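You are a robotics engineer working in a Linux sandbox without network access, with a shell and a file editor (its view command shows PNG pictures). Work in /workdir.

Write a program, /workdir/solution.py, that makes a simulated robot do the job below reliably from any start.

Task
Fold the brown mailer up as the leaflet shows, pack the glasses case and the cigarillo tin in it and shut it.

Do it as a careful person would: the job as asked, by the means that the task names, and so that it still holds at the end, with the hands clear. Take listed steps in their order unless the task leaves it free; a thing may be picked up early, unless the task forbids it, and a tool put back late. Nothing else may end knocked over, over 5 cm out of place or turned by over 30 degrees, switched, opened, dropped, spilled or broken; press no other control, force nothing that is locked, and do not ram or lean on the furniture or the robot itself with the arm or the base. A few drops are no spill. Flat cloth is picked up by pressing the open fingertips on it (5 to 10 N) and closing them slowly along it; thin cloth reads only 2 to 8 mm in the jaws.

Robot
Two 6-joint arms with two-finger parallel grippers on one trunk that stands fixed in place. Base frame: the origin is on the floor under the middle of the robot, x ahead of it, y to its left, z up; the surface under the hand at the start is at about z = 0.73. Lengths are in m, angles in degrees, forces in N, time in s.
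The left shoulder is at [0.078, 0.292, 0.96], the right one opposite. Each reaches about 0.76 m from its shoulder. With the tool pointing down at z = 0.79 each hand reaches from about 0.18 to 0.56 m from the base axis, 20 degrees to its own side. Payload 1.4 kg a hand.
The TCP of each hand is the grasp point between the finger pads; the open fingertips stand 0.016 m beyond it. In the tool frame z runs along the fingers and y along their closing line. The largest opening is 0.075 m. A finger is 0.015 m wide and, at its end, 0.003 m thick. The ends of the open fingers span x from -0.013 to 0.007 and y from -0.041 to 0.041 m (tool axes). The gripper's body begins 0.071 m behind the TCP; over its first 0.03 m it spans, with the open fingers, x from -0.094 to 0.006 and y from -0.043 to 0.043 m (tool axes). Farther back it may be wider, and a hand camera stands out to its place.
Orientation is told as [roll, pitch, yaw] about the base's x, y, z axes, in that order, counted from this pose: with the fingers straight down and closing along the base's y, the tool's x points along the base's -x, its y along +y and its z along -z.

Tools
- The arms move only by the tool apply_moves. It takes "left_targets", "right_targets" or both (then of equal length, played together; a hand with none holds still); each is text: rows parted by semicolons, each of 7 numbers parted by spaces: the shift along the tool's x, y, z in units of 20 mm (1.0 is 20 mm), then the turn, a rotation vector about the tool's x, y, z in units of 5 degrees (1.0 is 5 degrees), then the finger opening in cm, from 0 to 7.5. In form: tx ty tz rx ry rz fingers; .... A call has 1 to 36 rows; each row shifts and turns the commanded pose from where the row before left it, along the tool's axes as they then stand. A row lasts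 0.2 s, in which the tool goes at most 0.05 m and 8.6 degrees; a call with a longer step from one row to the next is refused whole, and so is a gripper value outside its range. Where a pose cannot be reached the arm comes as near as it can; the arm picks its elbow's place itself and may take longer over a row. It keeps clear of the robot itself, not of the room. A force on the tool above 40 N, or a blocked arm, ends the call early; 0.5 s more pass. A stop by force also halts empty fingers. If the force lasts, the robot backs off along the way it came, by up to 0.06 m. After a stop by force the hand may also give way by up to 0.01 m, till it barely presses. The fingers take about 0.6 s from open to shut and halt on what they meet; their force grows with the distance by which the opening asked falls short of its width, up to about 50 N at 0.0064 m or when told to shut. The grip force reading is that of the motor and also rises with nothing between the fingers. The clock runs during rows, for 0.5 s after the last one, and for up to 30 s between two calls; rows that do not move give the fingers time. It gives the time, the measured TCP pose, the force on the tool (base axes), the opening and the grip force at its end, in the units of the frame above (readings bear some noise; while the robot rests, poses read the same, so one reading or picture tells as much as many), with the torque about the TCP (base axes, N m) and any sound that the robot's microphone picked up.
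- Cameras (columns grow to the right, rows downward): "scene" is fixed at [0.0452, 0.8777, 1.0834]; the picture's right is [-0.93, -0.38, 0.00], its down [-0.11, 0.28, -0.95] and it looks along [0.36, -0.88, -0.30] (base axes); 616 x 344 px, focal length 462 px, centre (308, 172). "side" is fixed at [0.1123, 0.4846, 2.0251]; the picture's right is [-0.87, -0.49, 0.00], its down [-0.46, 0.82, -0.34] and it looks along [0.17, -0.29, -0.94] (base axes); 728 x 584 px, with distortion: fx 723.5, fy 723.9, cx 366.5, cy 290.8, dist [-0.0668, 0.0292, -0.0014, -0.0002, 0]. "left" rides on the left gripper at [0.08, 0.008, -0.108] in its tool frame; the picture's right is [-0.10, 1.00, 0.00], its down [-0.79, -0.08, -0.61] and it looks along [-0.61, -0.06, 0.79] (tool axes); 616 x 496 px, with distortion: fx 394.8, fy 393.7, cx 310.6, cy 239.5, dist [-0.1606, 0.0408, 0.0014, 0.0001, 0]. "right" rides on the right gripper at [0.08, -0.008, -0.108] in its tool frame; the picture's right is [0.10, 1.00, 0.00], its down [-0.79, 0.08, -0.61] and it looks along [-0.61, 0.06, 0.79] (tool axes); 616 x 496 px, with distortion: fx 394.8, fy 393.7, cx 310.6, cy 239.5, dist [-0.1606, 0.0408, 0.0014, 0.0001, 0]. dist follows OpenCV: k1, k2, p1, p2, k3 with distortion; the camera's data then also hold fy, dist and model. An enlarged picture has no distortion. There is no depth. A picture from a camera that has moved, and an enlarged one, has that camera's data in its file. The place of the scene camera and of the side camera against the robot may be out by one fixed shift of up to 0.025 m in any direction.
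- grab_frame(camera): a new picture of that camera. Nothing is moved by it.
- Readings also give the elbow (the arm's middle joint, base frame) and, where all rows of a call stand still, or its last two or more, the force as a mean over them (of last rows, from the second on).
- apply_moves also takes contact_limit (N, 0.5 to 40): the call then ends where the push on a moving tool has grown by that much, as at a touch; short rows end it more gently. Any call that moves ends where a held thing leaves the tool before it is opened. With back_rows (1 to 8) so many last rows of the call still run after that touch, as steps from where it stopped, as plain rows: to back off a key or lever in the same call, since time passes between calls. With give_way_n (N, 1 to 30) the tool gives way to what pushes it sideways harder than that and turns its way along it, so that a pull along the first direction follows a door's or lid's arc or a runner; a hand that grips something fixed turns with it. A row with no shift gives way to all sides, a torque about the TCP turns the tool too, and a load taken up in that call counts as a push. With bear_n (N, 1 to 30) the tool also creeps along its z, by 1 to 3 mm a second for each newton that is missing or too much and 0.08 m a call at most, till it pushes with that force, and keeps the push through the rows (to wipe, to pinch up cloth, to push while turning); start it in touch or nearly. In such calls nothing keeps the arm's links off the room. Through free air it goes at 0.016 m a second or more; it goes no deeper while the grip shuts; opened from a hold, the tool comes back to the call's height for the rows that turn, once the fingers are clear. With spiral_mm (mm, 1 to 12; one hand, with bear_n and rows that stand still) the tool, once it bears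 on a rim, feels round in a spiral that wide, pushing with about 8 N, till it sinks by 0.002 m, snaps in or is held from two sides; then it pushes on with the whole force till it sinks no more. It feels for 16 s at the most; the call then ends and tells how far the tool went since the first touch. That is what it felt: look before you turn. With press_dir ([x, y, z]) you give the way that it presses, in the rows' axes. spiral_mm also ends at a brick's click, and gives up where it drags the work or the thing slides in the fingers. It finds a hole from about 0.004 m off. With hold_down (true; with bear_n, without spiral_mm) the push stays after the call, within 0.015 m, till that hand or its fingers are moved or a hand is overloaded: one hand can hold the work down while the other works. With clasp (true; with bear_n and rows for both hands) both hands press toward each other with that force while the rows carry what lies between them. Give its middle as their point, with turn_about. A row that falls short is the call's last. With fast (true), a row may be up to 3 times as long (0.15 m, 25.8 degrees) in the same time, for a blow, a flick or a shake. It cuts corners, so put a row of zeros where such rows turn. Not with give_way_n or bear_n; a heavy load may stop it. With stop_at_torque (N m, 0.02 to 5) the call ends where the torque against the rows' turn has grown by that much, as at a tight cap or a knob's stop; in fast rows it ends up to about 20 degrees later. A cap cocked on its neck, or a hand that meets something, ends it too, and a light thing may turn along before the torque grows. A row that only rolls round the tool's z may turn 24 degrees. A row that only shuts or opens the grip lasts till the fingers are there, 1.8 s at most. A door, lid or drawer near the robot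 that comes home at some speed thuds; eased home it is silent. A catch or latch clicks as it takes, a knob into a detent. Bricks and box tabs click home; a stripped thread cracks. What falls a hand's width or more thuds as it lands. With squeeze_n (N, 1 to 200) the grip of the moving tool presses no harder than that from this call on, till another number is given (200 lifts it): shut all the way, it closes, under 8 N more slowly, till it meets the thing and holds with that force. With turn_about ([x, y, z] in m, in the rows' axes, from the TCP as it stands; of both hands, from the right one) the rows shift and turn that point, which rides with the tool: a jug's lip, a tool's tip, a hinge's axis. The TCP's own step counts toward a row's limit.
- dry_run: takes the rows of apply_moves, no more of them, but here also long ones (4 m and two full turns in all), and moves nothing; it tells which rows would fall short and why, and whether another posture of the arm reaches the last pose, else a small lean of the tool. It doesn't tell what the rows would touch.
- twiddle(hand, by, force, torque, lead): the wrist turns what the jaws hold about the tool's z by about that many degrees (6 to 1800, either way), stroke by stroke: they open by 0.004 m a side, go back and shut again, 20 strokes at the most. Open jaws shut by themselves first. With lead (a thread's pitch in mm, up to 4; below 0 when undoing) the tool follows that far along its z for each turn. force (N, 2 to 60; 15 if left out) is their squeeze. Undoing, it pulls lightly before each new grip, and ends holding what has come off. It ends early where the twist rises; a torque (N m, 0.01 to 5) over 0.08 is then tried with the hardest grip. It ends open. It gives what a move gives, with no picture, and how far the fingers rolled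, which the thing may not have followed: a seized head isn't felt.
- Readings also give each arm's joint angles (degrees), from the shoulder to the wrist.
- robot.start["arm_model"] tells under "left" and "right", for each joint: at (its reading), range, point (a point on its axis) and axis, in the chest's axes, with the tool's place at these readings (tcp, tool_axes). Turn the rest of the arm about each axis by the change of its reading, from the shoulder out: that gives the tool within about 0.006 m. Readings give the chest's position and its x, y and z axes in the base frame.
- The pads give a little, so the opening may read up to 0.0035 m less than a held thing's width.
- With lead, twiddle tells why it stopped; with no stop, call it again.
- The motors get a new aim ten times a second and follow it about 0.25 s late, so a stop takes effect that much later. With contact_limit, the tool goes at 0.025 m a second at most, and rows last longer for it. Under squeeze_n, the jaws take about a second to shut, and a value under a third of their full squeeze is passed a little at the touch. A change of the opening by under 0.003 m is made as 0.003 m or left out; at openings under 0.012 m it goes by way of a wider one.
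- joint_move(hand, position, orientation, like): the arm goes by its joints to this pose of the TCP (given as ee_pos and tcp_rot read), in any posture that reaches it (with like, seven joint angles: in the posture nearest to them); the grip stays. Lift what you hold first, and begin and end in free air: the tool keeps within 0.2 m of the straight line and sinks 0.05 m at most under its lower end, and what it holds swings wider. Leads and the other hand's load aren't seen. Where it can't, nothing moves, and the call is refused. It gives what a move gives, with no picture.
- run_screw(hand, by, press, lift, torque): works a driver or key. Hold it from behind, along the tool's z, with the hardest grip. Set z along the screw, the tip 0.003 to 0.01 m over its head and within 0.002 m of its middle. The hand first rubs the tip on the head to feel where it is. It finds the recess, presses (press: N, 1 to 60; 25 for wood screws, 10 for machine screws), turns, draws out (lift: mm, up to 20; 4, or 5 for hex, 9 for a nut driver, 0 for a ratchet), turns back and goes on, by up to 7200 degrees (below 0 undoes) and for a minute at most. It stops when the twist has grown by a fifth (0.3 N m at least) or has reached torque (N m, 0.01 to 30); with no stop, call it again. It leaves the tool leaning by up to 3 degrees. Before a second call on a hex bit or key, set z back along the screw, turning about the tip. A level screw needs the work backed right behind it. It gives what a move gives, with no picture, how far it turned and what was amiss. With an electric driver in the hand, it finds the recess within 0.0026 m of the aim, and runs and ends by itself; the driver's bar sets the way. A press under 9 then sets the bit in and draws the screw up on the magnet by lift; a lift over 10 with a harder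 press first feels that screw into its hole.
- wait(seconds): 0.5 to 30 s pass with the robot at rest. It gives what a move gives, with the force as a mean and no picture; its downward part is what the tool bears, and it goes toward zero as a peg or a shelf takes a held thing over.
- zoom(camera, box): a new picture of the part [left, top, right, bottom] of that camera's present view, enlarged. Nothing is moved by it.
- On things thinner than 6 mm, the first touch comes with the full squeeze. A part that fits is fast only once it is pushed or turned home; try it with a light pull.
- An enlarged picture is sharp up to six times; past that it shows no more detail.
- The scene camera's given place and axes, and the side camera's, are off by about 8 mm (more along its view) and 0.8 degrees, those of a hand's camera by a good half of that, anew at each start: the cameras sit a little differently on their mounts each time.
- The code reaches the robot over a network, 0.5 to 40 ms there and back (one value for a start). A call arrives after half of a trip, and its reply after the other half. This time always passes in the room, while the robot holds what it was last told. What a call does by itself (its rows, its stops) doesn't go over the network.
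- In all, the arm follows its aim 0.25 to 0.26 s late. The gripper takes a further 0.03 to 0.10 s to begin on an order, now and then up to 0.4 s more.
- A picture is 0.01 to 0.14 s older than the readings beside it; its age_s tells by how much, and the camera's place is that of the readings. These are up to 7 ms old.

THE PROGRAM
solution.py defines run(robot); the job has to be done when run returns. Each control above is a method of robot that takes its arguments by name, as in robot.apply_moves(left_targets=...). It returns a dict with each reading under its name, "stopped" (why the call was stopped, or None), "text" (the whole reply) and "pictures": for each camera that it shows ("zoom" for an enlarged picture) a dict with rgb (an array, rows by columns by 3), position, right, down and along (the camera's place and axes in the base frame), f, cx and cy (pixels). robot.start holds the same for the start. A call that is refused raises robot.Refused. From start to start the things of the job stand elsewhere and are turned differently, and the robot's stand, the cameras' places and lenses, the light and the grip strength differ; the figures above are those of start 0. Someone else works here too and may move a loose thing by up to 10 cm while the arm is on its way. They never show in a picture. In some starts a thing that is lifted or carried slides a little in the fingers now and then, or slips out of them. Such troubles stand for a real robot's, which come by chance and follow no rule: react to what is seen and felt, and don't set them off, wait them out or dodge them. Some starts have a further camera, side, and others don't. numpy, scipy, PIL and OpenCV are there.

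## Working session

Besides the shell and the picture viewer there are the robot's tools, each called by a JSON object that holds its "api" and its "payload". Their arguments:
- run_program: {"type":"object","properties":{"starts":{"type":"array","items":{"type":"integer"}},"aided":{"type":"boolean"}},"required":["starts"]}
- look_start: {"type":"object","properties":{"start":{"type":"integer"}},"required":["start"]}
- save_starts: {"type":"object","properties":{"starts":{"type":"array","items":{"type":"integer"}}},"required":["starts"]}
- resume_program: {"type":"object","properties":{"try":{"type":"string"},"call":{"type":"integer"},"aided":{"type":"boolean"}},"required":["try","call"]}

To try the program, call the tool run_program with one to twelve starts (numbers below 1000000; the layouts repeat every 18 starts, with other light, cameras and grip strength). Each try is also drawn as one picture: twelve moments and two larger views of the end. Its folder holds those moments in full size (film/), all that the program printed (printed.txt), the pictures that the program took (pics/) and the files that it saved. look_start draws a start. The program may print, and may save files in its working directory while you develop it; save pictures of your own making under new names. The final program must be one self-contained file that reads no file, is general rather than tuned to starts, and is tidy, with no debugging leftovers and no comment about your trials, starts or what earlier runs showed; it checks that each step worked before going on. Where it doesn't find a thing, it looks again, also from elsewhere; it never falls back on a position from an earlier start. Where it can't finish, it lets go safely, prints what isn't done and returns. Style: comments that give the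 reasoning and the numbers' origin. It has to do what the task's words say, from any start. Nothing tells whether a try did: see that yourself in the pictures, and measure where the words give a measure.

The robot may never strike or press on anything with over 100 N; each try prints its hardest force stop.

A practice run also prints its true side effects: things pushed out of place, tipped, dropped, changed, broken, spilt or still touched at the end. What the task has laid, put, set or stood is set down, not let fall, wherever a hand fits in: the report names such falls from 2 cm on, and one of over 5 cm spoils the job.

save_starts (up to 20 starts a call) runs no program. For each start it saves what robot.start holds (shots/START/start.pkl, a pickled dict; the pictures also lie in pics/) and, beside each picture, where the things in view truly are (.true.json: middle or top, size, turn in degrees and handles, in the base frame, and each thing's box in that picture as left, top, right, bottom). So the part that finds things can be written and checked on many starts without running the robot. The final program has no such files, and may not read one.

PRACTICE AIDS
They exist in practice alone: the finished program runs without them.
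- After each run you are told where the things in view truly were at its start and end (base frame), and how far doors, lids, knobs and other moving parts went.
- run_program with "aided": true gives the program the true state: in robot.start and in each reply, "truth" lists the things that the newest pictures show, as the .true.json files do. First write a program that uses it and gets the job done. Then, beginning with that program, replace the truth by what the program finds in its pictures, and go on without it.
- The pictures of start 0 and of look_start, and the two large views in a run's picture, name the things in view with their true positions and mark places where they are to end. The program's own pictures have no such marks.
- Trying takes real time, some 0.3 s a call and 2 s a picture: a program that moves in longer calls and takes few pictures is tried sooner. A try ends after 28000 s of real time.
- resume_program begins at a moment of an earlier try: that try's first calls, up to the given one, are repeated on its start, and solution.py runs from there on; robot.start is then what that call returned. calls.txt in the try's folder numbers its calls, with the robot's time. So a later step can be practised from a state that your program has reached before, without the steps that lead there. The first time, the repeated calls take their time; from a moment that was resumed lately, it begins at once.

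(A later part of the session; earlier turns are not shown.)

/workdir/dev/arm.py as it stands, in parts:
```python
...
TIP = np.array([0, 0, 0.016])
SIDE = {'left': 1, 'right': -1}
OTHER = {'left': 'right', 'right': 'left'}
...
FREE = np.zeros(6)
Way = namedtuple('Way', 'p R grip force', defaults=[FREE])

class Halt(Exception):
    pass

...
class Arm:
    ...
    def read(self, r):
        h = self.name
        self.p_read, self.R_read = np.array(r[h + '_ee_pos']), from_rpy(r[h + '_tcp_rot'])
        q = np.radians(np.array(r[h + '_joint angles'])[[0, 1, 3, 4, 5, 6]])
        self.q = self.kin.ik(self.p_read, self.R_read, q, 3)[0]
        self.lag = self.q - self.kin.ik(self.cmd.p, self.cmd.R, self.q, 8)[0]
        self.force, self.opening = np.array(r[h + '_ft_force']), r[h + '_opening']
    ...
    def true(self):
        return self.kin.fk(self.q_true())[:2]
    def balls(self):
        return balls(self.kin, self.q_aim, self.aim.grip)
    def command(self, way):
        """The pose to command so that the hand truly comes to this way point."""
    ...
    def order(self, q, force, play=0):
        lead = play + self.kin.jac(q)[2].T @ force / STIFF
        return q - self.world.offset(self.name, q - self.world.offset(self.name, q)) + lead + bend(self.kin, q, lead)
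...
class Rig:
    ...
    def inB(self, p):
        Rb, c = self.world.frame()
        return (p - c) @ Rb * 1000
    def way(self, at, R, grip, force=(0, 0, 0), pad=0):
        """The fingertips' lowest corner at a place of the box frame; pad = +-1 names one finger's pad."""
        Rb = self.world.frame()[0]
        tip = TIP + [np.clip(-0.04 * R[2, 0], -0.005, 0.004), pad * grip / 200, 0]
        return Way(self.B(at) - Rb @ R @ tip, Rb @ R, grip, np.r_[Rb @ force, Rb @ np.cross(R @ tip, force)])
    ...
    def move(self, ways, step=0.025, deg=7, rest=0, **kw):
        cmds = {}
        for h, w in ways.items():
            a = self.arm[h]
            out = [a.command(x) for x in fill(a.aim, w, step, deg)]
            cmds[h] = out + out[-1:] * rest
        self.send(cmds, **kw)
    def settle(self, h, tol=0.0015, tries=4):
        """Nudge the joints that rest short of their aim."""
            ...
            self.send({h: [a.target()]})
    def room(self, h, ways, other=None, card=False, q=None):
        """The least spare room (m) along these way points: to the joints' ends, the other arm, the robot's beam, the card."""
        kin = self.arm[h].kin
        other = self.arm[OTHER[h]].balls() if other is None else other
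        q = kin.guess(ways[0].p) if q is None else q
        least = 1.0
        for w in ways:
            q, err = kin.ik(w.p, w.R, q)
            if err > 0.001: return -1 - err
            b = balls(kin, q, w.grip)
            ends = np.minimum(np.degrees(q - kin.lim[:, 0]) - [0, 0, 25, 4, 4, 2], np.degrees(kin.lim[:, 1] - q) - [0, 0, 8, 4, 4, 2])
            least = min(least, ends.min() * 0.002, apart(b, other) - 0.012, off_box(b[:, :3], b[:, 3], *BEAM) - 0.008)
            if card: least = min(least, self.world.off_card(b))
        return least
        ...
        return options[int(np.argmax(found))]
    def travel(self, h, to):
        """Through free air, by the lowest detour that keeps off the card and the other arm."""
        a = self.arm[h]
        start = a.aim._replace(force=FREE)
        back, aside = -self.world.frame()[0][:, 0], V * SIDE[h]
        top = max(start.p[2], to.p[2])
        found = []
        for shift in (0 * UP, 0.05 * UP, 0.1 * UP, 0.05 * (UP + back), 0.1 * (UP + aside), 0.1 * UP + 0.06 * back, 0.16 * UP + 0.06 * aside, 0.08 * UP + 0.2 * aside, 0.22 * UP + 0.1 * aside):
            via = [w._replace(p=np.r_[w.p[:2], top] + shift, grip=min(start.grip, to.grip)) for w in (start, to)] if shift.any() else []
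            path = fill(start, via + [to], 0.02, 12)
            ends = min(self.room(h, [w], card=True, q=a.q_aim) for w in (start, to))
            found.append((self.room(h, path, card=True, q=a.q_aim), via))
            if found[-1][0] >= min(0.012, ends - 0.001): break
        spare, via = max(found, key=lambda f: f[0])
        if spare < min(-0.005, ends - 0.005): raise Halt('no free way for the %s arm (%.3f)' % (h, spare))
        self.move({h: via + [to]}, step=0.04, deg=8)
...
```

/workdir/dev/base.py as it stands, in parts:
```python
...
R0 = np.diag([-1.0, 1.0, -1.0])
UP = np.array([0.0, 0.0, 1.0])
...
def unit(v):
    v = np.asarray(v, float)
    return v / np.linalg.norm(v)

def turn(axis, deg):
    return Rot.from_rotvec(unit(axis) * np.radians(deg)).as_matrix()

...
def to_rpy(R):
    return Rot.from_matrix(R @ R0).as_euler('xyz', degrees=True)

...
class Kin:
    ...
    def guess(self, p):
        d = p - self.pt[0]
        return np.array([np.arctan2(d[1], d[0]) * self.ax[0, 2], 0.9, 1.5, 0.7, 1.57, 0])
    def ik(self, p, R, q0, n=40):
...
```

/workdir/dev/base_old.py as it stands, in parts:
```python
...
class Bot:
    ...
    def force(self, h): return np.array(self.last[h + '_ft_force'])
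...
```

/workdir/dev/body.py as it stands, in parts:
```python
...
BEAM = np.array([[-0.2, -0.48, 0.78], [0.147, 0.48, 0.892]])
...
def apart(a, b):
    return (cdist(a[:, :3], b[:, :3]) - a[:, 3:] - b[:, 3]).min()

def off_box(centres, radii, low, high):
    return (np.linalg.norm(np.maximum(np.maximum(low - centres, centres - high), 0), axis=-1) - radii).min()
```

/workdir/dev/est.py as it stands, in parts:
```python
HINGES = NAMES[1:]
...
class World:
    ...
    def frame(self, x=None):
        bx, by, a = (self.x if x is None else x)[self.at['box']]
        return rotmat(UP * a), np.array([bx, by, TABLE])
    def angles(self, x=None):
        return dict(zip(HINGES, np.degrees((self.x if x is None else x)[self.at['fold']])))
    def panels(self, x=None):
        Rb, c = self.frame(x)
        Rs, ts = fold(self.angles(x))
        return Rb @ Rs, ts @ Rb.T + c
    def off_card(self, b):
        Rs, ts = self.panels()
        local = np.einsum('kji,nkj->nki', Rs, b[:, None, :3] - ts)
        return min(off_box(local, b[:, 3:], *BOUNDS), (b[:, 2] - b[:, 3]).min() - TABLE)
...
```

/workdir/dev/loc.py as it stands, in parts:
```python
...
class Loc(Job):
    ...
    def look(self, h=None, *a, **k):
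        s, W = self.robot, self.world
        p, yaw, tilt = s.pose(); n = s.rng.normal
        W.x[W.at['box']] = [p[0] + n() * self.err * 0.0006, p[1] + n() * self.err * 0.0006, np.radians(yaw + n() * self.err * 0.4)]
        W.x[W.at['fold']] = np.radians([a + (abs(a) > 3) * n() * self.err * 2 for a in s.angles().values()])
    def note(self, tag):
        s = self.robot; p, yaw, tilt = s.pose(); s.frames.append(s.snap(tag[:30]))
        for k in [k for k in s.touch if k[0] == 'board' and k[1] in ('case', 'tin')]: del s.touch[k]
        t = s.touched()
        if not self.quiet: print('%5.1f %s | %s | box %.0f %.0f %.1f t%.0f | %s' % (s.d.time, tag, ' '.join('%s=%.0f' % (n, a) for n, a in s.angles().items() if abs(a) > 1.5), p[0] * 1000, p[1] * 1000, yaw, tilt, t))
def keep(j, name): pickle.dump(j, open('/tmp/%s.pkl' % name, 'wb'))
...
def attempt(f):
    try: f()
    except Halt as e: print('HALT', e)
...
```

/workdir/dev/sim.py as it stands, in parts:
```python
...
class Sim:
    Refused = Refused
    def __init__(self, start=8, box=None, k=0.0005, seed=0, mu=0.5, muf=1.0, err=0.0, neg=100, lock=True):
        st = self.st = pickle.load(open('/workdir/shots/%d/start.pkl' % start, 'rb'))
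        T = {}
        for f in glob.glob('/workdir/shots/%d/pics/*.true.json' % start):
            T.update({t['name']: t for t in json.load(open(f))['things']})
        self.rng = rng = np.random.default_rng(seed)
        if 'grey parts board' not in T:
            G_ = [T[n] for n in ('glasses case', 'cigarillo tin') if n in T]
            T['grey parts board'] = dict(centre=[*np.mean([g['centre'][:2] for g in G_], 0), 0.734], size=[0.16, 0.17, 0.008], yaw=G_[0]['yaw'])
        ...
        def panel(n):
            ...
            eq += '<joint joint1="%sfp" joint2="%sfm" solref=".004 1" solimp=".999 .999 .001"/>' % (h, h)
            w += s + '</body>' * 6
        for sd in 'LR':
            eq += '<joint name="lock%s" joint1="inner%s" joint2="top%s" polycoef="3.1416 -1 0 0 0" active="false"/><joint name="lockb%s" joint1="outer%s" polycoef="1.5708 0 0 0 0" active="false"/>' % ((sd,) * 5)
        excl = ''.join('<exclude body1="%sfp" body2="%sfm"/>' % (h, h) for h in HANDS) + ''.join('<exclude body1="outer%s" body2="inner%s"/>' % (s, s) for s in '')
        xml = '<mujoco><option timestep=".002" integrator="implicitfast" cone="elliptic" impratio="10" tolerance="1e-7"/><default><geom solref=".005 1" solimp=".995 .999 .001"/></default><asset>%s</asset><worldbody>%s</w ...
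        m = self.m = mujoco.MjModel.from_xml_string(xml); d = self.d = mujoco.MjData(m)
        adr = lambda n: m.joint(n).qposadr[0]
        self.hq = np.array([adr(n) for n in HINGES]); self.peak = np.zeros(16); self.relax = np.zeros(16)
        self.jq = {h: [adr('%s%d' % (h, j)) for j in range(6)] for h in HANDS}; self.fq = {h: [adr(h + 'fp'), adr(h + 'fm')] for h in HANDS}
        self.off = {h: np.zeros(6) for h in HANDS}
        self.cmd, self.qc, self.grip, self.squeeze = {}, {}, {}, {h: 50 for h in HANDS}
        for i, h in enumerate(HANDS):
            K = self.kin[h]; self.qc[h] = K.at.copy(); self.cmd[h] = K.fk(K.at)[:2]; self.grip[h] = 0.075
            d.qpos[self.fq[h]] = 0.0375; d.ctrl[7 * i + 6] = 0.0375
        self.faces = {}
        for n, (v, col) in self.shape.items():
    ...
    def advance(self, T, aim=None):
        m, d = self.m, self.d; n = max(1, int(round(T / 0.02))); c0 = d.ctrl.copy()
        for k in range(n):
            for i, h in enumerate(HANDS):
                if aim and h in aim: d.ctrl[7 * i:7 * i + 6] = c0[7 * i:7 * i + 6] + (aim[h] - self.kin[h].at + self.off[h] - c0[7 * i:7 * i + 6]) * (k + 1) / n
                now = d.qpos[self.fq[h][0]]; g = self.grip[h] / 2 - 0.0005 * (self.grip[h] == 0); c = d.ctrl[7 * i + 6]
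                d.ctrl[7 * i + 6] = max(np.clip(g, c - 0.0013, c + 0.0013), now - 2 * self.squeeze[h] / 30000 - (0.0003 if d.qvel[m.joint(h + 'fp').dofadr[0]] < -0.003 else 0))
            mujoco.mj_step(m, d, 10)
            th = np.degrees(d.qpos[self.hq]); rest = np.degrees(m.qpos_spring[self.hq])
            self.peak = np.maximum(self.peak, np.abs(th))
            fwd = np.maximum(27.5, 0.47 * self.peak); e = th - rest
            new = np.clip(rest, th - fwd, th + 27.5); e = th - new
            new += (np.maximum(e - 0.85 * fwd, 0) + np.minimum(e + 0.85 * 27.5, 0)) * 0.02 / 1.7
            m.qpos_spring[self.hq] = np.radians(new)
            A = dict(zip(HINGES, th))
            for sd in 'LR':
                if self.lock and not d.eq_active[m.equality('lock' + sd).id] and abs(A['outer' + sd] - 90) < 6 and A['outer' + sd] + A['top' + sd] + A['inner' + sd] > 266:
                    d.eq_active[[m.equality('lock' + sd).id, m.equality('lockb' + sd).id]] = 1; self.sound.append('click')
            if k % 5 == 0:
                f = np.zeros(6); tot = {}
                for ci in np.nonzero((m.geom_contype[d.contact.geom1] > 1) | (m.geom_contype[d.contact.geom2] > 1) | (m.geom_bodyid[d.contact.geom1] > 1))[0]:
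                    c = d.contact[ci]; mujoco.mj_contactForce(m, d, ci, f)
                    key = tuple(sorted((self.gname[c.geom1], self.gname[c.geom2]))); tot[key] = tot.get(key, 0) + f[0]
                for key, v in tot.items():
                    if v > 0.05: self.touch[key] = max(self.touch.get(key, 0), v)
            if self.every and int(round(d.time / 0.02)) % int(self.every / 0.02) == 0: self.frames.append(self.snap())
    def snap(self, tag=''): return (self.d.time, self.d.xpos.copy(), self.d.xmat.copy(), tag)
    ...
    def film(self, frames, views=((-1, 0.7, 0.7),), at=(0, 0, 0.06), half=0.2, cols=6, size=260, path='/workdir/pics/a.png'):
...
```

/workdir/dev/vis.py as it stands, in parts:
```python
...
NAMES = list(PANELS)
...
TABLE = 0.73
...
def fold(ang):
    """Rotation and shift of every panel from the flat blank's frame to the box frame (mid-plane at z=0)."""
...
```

```bash
cd /workdir
cd dev && python3 - <<'E'
s=open('sim.py').read()
s=s.replace("k=0.0005, seed=0, mu=0.5, muf=1.0, err=0.0, neg=100","k=0.0026, seed=0, mu=0.5, muf=0.7, err=0.0, neg=60")
s=s.replace("self.peak = np.zeros(16);","self.k0 = m.jnt_stiffness[[m.joint(n).id for n in HINGES]].copy(); self.hj = [m.joint(n).id for n in HINGES]; self.peak = np.zeros(16);")
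s=s.replace("            m.qpos_spring[self.hq] = np.radians(new)\n","            m.qpos_spring[self.hq] = np.radians(new); m.jnt_stiffness[self.hj] = self.k0 * 27.5 / fwd\n")
s=s.replace("np.clip(rest, th - fwd, th + 27.5)","np.clip(rest, th - fwd, th + 27.5)").replace("0.85 * fwd","0.87 * fwd")
open('sim.py','w').write(s)

s=open('arm.py').read()
a=s.index("    def room(self"); b=s.index("    def travel(self")
s=s[:a]+'''    def sweep(self, h, ways, card=False, q=None):
        """Where the arm would be along these way points, and its least spare room (m) to the joints' ends, the robot's beam and the card."""
        a = self.arm[h]
        kin = a.kin
        q = kin.guess(ways[0].p) if q is None else q
        least, bodies = 1.0, []
        for w in ways:
            q, err = kin.ik(w.p, w.R, q)
            if err > 0.001: return Sweep(-1 - err, None, None)
            both = q, a.order(q, w.force)
            bodies.append([balls(kin, x, w.grip) for x in both])
            for x, b in zip(both, bodies[-1]):
                ends = np.minimum(np.degrees(x - kin.lim[:, 0]) - [0, 0, 20, 2, 2, 1], np.degrees(kin.lim[:, 1] - x) - [0, 0, 6, 2, 2, 1])
                least = min(least, ends.min() * 0.002, off_box(b[:, :3], b[:, 3], *BEAM) - 0.008)
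            if card: least = min(least, self.world.off_card(bodies[-1][0]))
        return Sweep(least, *[np.vstack(b) for b in zip(*bodies)])
    def room(self, h, ways, other=None, **kw):
        s = self.sweep(h, ways, **kw)
        return min(s.spare, gap(s, other or self.arm[OTHER[h]].body()))
    def best(self, h, options, plan, other=None, least=-0.006):
        """The first option that leaves 15 mm to spare, else the roomiest."""
        found = []
        for o in options:
            found.append(self.room(h, plan(o), other))
            if found[-1] > 0.015: break
        if max(found) < least: raise Halt('the %s arm has no room to work (%.3f)' % (h, max(found)))
        self.note('best %.3f %s' % (max(found), options[int(np.argmax(found))]))
        return options[int(np.argmax(found))]
'''+s[b:]
s=s.replace("""    def balls(self):
        return balls(self.kin, self.q_aim, self.aim.grip)
""","""    def body(self):
        return Sweep(1, *[balls(self.kin, q, self.aim.grip) for q in (self.q_aim, self.order(self.q_aim, self.aim.force))])
""")
s=s.replace("""class Halt(""","""Sweep = namedtuple('Sweep', 'spare true ordered')

def gap(a, b):
    if a.true is None or b.true is None: return 1.0
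    return min(apart(a.true, b.true) - 0.008, apart(a.ordered, b.ordered) - 0.012)

class Halt(""")
open('arm.py','w').write(s)
E
cat > job.py <<'E'

CREASE = {'left': 'L', 'right': 'R'}
NOBODY = Sweep(1, None, None)
MOMENT = 1.26

def lean(yaw=0, pitch=0, roll=0):
    """Hand attitude in the box frame; pitch points the fingers toward the lid, roll toward the left."""
    return turn(U, roll) @ turn(V, -pitch) @ turn(UP, yaw) @ R0

def rise(e, deg):
    """Along a panel that lay in direction e and has risen by deg, and the way in which it folds on."""
    t = np.radians(deg)
    return e * np.cos(t) + UP * np.sin(t), UP * np.cos(t) - e * np.sin(t)

def slack(w, up=0.0):
    return w._replace(p=w.p + UP * up, force=FREE)

def few(ways, n=5):
    return [ways[i] for i in np.linspace(0, len(ways) - 1, n).round().astype(int)]

def via(keys, n):
    """n rows evenly along a table of key values."""
    keys = np.array(keys, float)
    return np.column_stack([np.interp(np.linspace(0, len(keys) - 1, n), range(len(keys)), k) for k in keys.T])

Panel = namedtuple('Panel', 'names hinge e length width')

class Job(Rig):
    def angle(self, *names):
        return sum(self.world.angles()[n] for n in names)
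    def lift_off(self, h, by=0.04):
        a = self.arm[h].aim
        self.move({h: [slack(a), slack(a, by)]})
    def holds(self, h, spots, press):
        s = SIDE[h]
        leans = [(0, 10, 20), (0, 25, 35), (-30, 20, 30), (-60, 10, 20), (-60, 20, 35), (0, 10, 45), (-30, 35, 20), (-30, 30, 45), (-90, 0, 45), (30, 25, 30), (0, 45, 15)]
        return [self.way((u, v, 3), lean(s * yaw, pitch, -s * roll), 0, (0, 0, -press)) for u, v in spots for yaw, pitch, roll in leans]
    def hold(self, h, w):
        if self.arm[h].aim.force.any(): self.lift_off(h)
        if self.room(h, [slack(w, 0.03), w]) < 0.005: self.park(OTHER[h])
        self.travel(h, slack(w, 0.02))
        self.move({h: [slack(w), w]}, step=0.01)
    def park(self, h):
        if self.arm[h].aim.force.any(): self.lift_off(h)
        self.travel(h, Way(np.array([0.3, 0.42 if h == 'left' else -0.25, 0.97]), R0, 7.5))
    def pairing(self, h, options, plan, spots, press=16, **folds):
        """An option for hand h, and a place for the other hand to hold the card down, that leave both of them most room."""
        g = OTHER[h]
        holds = [(w, self.sweep(g, [w])) for w in self.holds(g, spots, press)]
        holds = [(w, b) for w, b in holds if b.spare > 0 and all(self.world.off_card(b.true[b.true[:, 2] > TABLE + 0.03], f) > 0.002 for f in ({}, folds))]
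        found = [(-1, None, None)]
        for o in options:
            mine = self.sweep(h, plan(o))
            if mine.spare < -0.006: continue
            found += [(min(mine.spare, b.spare + 0.005, gap(mine, b), 0.016), o, w) for w, b in holds]
            if max(f[0] for f in found) > 0.015: break
        return max(found, key=lambda f: f[0])
    def pair(self, h, options, plan, spots, **kw):
        """Has the other hand hold the card down, and gives the option for hand h."""
        g = OTHER[h]
        now = self.arm[g].aim
        if now.force.any() and min(np.linalg.norm(self.inB(now.p + now.R @ TIP)[:2] - s) for s in spots) < 15:
            try: return self.best(h, options, plan, least=0.005)
            except Halt: pass
        spare, o, w = self.pairing(h, options, plan, spots, **kw)
        if spare < -0.006: raise Halt('no room for both arms (%.3f)' % spare)
        self.note('pair %.3f %s hold %s %s' % (spare, o, self.inB(w.p + w.R @ TIP).round(), to_rpy(self.world.frame()[0].T @ w.R).round()))
        self.hold(g, w)
        return o
    def edge_lift(self, P, R):
        c, e, L = P.hinge, P.e, P.length
        need = MOMENT * P.width / L
        N = 1 + 3 * need
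        pad = np.sign(R[:, 1] @ e)
        at = lambda r, z, f=(0, 0, 0): self.way(c + e * r + UP * z, R, 7.5, f, pad)
        near = [at(L + 7, 30), at(L + 5, 8)]
        bite = [at(L + 5, 0.5), at(L, 0, -4.5 * e - UP), at(L, 0, -N * e)]
        lift = []
        for deg in range(5, 56, 5):
            r, t = rise(e, deg)
            lift.append(self.way(c + r * L, R, 7.5, t * need * min(1, deg / 20) - r * N * (1 - deg / 150), pad))
        return near, bite, lift, [at(L * 0.57 + 10, L * 0.84), at(L + 9, L * 0.6)]
    def push(self, c, e, L, deg, need, R, grip, drop=12):
        """The pad of the outer finger against the underside of a panel of length L that stands at deg."""
        r, t = rise(e, deg)
        down = R[:, 2] - np.cross(e, UP) * (R[:, 2] @ np.cross(e, UP))
        down = unit(down)
        tip = r * L + down * min(drop, L * r[2] - 4) if down @ t < 0 else r * (L - drop)
        return self.way(c + UP * 1.5 + tip - t * 1.5, R, grip, need * (t - r * np.interp(deg, (20, 45, 90), (1.5, 1, 0))), np.sign(R[:, 1] @ e))
    def overfold(self, P, R, grip, start, top):
        need = MOMENT * P.width / (P.length - 8)
        ways = [self.push(P.hinge, P.e, P.length, deg, need * min(1, 0.3 + (deg - start) / 25), R, grip) for deg in np.linspace(start, top, 24)]
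        return [slack(ways[0])._replace(p=ways[0].p + self.world.frame()[0] @ P.e * 0.01)] + ways
    def brace(self, h, force):
        """The holding hand h leans against this push."""
        w = self.arm[h].aim
        f = -0.5 * force[:3] * [1, 1, 0] + w.force[:3] * UP
        return w._replace(force=np.r_[f, np.cross(w.R @ TIP, f)])
    def raise_edge(self, h, P, R):
        g = OTHER[h]
        near = self.edge_lift(P(), R)[0]
        self.travel(h, near[0])
        self.move({h: near[1:]}, step=0.012)
        self.look(h)
        near, bite, lift, off = self.edge_lift(P(), R)
        self.move({h: near[1:]})
        self.settle(h)
        self.move({h: bite[:2]}, step=0.004)
        self.move({h: bite[2:] + lift, g: [self.brace(g, bite[2].force)]}, step=0.006); self.note('lifted')
        self.move({h: off, g: [self.brace(g, FREE)]}, step=0.01)
        self.look(h); self.note('let go')
        if self.angle(*P().names) < 8: raise Halt('the %s did not come up' % P().names[-1])
    def crease_flat(self, h, panel, attitude, options, top, spots):
        """options: (place along the hinge, lean along the hinge, tilt while folding over)"""
        def plan(o):
            near, bite, lift, _ = self.edge_lift(panel(o), attitude(o, 7))
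            return [near[1], bite[2], lift[-1]] + few(self.overfold(panel(o), attitude(o, o[2]), o[3], 20, top))
        o = self.pair(h, options, plan, spots, **{panel(options[0]).names[0]: top})
        P, R = panel(o), attitude(o, o[2])
        self.raise_edge(h, lambda: P, attitude(o, 7))
        ways = self.overfold(P, R, o[3], self.angle(*P.names), top)
        self.move({h: [slack(ways[0], 0.02), ways[0]]}, step=0.015)
        self.move({h: ways[1:]}, step=0.007, rest=12); self.note('over')
        back = [slack(w) for w in self.overfold(P, R, o[3], 0.6 * top - 15, top)[:0:-4]]
        self.move({h: back + [slack(back[-1], 0.04)]}, step=0.015)
        self.look(h); self.note('rest')
    def back_ear(self, h):
        s = SIDE[h]
        self.crease_flat(h, lambda o: Panel(['bear' + CREASE[h]], np.array([o[0], s * 95, 0]), s * V, 54.3, 62), lambda o, tilt: lean(0, o[1], -s * tilt),
                         [(88, p, t, 3) for p in (0, 12, 24, 36) for t in (10, 25, 40)], 150, [(30, -s * 20), (30, -s * 50), (10, -s * 50)])
    def front_wall(self, h):
        s = SIDE[h]
        self.crease_flat(h, lambda o: Panel(['front'], np.array([-59, s * o[0], 0]), -U, 68, 190), lambda o, tilt: turn(V, -tilt) @ lean(s * 90, 0, -s * o[1]),
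                         [(v, r, 7, g) for r in (0, 12, 24) for v in (30, 45) for g in (7.5, 5)], 160, [(28, 0), (28, -s * 15)])
    def side_panel(self, h, u):
        return Panel(['top' + CREASE[h], 'inner' + CREASE[h]], np.array([u, SIDE[h] * 170, 0]), SIDE[h] * V, 68.3, 112)
    def inner_hinge(self, h, u, outer, hook):
        """Where the inner wall turns, with the bend shared alike by the two creases of the top strip."""
        e = SIDE[h] * V
        return U * u + e * 98.2 + rise(e, outer)[0] * 68.1 + rise(e, outer + hook / 2)[0] * 6.7
    def side_up(self, h):
        s = SIDE[h]
        def path(o, hook):
            R = lean(0, o[1], -s * o[2])
            keys = [(0, hook), (5, 45), (25, 55), (50, 55), (75, 55), (90, 65), (90, 90), (90, 112)]
            return [self.push(self.inner_hinge(h, o[0], A, K), s * V, 65.3, A + K, 1.8, R, 3, drop=15) for A, K in via(keys, 29)]
        def plan(o):
            near, bite, lift, _ = self.edge_lift(self.side_panel(h, o[0]), lean(0, o[1], -s * 7))
            return [near[1], bite[2], lift[-1]] + few(path(o, 20))
        pitches = (0, 12, 24, 36) if self.angle('back') < 20 else (30, 40)
        o = self.pair(h, [(-5, p, t) for p in pitches for t in (15, 30)], plan, [(10, -s * 30), (10, -s * 55), (-15, -s * 40)])
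        P = self.side_panel(h, o[0])
        self.raise_edge(h, lambda: P, lean(0, o[1], -s * 7))
        ways = path(o, self.angle(*P.names))
        first = slack(ways[0])._replace(p=ways[0].p + self.world.frame()[0] @ P.e * 0.01)
        self.move({h: [slack(first, 0.02), first]}, step=0.015)
        self.move({h: ways}, step=0.01, rest=8); self.note('over')
        self.move({h: [slack(w, 0.003) for w in ways[:12:-3]] + [slack(ways[13], 0.05)]}, step=0.015)
        self.look(h); self.note('rest')
    def on_panel(self, name, uv, along, edge, grip, force=(0, 0, 0), **folds):
        """The jaws astride a panel, folded as given: fingertips at uv of the blank, fingers along one way of it, their straight edge facing another."""
        Rs, ts = fold({**self.world.angles(), **folds})
        R, t = Rs[NAMES.index(name)], ts[NAMES.index(name)]
        z = unit(along); x = unit(edge - z * (z @ edge))
        return self.way(R @ [*uv, 0] + t * 1000, R @ np.column_stack([x, np.cross(z, x), z]), grip, force)
    def front_ear(self, h):
        s, name = SIDE[h], 'fear' + CREASE[h]
        def at(o, deg, grip=0, wall=87):
            return self.on_panel(name, (-98, s * 132), turn(UP, s * o) @ U, -s * V, grip, **{'front': wall, name: deg})
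        o = self.pair(h, [0, -15, 15, -30, 30], lambda o: [at(o, 0, 4), at(o, 50), at(o, 100), at(o, 148)], [(30, -s * 20), (30, -s * 50), (10, -s * 50)], **{name: 148})
        first = at(o, 0, 4, self.angle('front'))
        self.travel(h, slack(first, 0.05))
        self.move({h: [first]}); self.note('astride')
        self.move({h: [first._replace(grip=0)]}, rest=2, squeeze_n=20)
        self.move({h: [at(o, deg) for deg in range(4, 149, 8)]}, deg=8.3, rest=12); self.note('over')
        self.move({h: [at(o, deg) for deg in range(140, 89, -10)] + [at(o, 90, 2)]}, rest=1)
        self.lift_off(h, 0.05)
        self.look(h); self.note('rest')
    def back_wall(self, h):
        """Swings the back wall up by its ear and keeps it pressed down there."""
        s, name, g = SIDE[h], 'bear' + CREASE[h], OTHER[h]
        def at(o, deg, grip=0, along=0, down=0):
            r, t = rise(U, deg)
            return self.way(U * 59 + s * V * 95 + UP * 1.5 + r * 40 + t * 34, lean(0, o[0] + (o[1] - o[0]) * deg / 90, 0), grip, t * along * 0.76 - r * along * 0.65 - UP * down)
        path = lambda o: [at(o, deg, 0, min(4.5, deg / 5)) for deg in range(0, 91, 6)] + [at(o, 91, 0, 0, 11)]
        o = self.pair(h, [(p, 42) for p in (0, 15, 30)], lambda o: [at(o, 0, 4)] + few(path(o), 4), [(-10, -s * 10), (10, -s * 20), (-20, -s * 30)], back=90)
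        self.travel(h, slack(at(o, 0, 4), 0.045))
        self.move({h: [at(o, 0, 4)]}); self.note('astride')
        self.move({h: [at(o, 0)]}, rest=2, squeeze_n=25)
        self.move({h: path(o)}, step=0.006); self.note('up')
        self.lift_off(g, 0.11)
        self.look(g); self.note('held')
    def roll(self, h):
        s = SIDE[h]; e = s * V
        names = [n + CREASE[h] for n in ('outer', 'top', 'inner')]
        def at(o, A, K, r, tilt, grip, need):
            along, t = rise(e, A + K)
            tip = self.inner_hinge(h, o[0], A, K) + UP * 1.5 + along * r - t * 1.5 + e * 3 * max(0, along[2])
            return self.way(tip, lean(0, o[1], -s * tilt), grip, need * t, -s)
        def swing(o, A, K):
            return [at(o, *k) for k in via([(A - 8, K, 48, 30, 7, 0), (A, K, 48, 30, 7, 0.5), (75, K, 48, 28, 7, 1.5), (90, K + 5, 48, 25, 7, 2), (90, 92, 46, 22, 6.5, 3)], 13)]
        def shut(o):
            out = []
            for K, r, tilt in via([(100, 46, 20), (120, 48, 14), (140, 50, 8), (160, 50, 4), (172, 48, 0)], 13):
                inner = self.inner_hinge(h, 0, 90, K) + rise(e, 90 + K)[0] * r - rise(e, 90 + K)[1] * 1.5
                out.append(at(o, 90, K, r, tilt, (100 - inner @ e) / np.cos(np.radians(tilt)) / 10, 0)._replace(force=np.r_[-2.5 * UP, 0, 0, 0]))
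            return out
        o = self.best(h, [(0, 32), (5, 40), (-8, 25)], lambda o: few(swing(o, 52, 65), 3) + few(shut(o), 3))
        ways = swing(o, self.angle(names[0]), self.angle(*names[1:]))
        self.travel(h, slack(ways[0], 0.03))
        self.move({h: ways}, step=0.01); self.note('swung')
        self.move({h: shut(o)}, step=0.01); self.note('down')
        last = self.way((o[0], s * 94.8, 22), lean(0, o[1], 0), 0)
        self.move({h: [last]}, rest=4, squeeze_n=25); self.note('pinched ' + self.last['text'][-60:])
        self.move({h: [last._replace(grip=3)]}, rest=1)
        self.move({h: [last._replace(p=last.p - last.R[:, 2] * 0.075, grip=3)]})
        self.look(h); self.note('rolled')
    def let_go(self, h, grip=3):
        w = slack(self.arm[h].aim)
        self.move({h: [w, w._replace(grip=grip)]}, rest=1)
        self.move({h: [w._replace(p=w.p - w.R[:, 2] * 0.05, grip=grip)]})
E
python3 - <<'E'
s=open('/workdir/dev/est.py').read()
s=s.replace("""    def panels(self, x=None):
        Rb, c = self.frame(x)
        Rs, ts = fold(self.angles(x))""","""    def panels(self, x=None, folds={}):
        Rb, c = self.frame(x)
        Rs, ts = fold({**self.angles(x), **folds})""")
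s=s.replace("""    def off_card(self, b):
        Rs, ts = self.panels()""","""    def off_card(self, b, folds={}):
        Rs, ts = self.panels(None, folds)""")
open('/workdir/dev/est.py','w').write(s)
E
cat > /tmp/t2.py <<'E'
exec(open('/workdir/dev/loc.py').read())
t=time.time()
s=Sim(3,box=(0.385,0.14,-6)); j=Loc(s)
def go():
    j.back_ear('left'); keep(j,'a1')
    j.front_wall('left'); keep(j,'a2')
    j.front_ear('left'); keep(j,'a3')
    j.side_up('left'); keep(j,'a4')
    j.back_ear('right'); keep(j,'a5')
    j.front_ear('right'); keep(j,'a6')
    j.back_wall('right'); keep(j,'a7')
    j.roll('left'); keep(j,'a8')
attempt(go); print(time.time()-t)
s.film([f for f in s.frames if f[3][:4] in ('over','rest','up','held','swun','down','pinc','roll')]+[s.snap()],half=0.22)
E
python3 /tmp/t2.py 2>&1 | cut -c1-330
```

```text
  0.1 pair 0.016 (88, 0, 10, 3) hold [ 34. -20.   4.] [20. -9. -3.] |  | box 385 140 -6.0 t0 | 
 15.3 lifted | bearL=35 | box 385 140 -6.0 t0 | base/Rfm0:17.5 Lfp0/table:6.4 bearL/Lfp0:6.1
 16.8 let go | bearL=29 | box 385 140 -6.0 t0 | base/Rfm0:23.3
 26.5 over | bearL=152 | box 385 140 -6.1 t0 | base/Rfm0:24.1 bearL/Lfp0:2.5
 28.8 rest | bearL=88 | box 385 140 -6.1 t0 | base/Rfm0:23.8 bearL/Lfp0:1.6
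 28.8 best 0.021 (30, 24, 7, 5) | bearL=88 | box 385 140 -6.1 t0 | 
 38.8 lifted | front=7 bearL=88 | box 386 139 -6.3 t0 | base/Rfm0:24.2 front/Lfp0:11.4
 40.7 let go | front=7 bearL=88 | box 386 139 -6.3 t0 | base/Rfm0:18.3
HALT the front did not come up
6.408923864364624
```

```bash
cd /workdir && ls dev && wc -l dev/*.py && cat dev/mk.sh
```

```text
an1.py
an2.py
apex.py
arm.py
arm_old.py
base.py
base_old.py
body.py
dbg.py
dbg_old.py
e1.py
e10.py
e11.py
e12.py
e13.py
e14.py
e15.py
e16.py
e17.py
e18.py
e19.py
e2.py
e20.py
e21.py
e3.py
e4.py
e5.py
e6.py
e7.py
e8.py
e9.py
est.py
fitclear.py
job.py
loc.py
map.py
mk.sh
pnp.py
rect.py
rect2.py
sheet.py
sim.py
vis.py
    36 dev/an1.py
    16 dev/an2.py
    28 dev/apex.py
   195 dev/arm.py
   142 dev/arm_old.py
    67 dev/base.py
   119 dev/base_old.py
    23 dev/body.py
    81 dev/dbg.py
    85 dev/dbg_old.py
    26 dev/e1.py
    38 dev/e10.py
    40 dev/e11.py
    38 dev/e12.py
    25 dev/e13.py
    18 dev/e14.py
     9 dev/e15.py
    15 dev/e16.py
    21 dev/e17.py
    26 dev/e18.py
    22 dev/e19.py
     8 dev/e2.py
    26 dev/e20.py
    28 dev/e21.py
    40 dev/e3.py
    12 dev/e4.py
    30 dev/e5.py
    18 dev/e6.py
    28 dev/e7.py
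    26 dev/e8.py
    25 dev/e9.py
   175 dev/est.py
    53 dev/fitclear.py
   221 dev/job.py
    50 dev/loc.py
    19 dev/map.py
    63 dev/pnp.py
    18 dev/rect.py
    11 dev/rect2.py
    17 dev/sheet.py
   198 dev/sim.py
   113 dev/vis.py
  2249 total
#!/bin/bash
cd /workdir/dev; cat "$@" > ../solution.py; python3 -m py_compile ../solution.py
```

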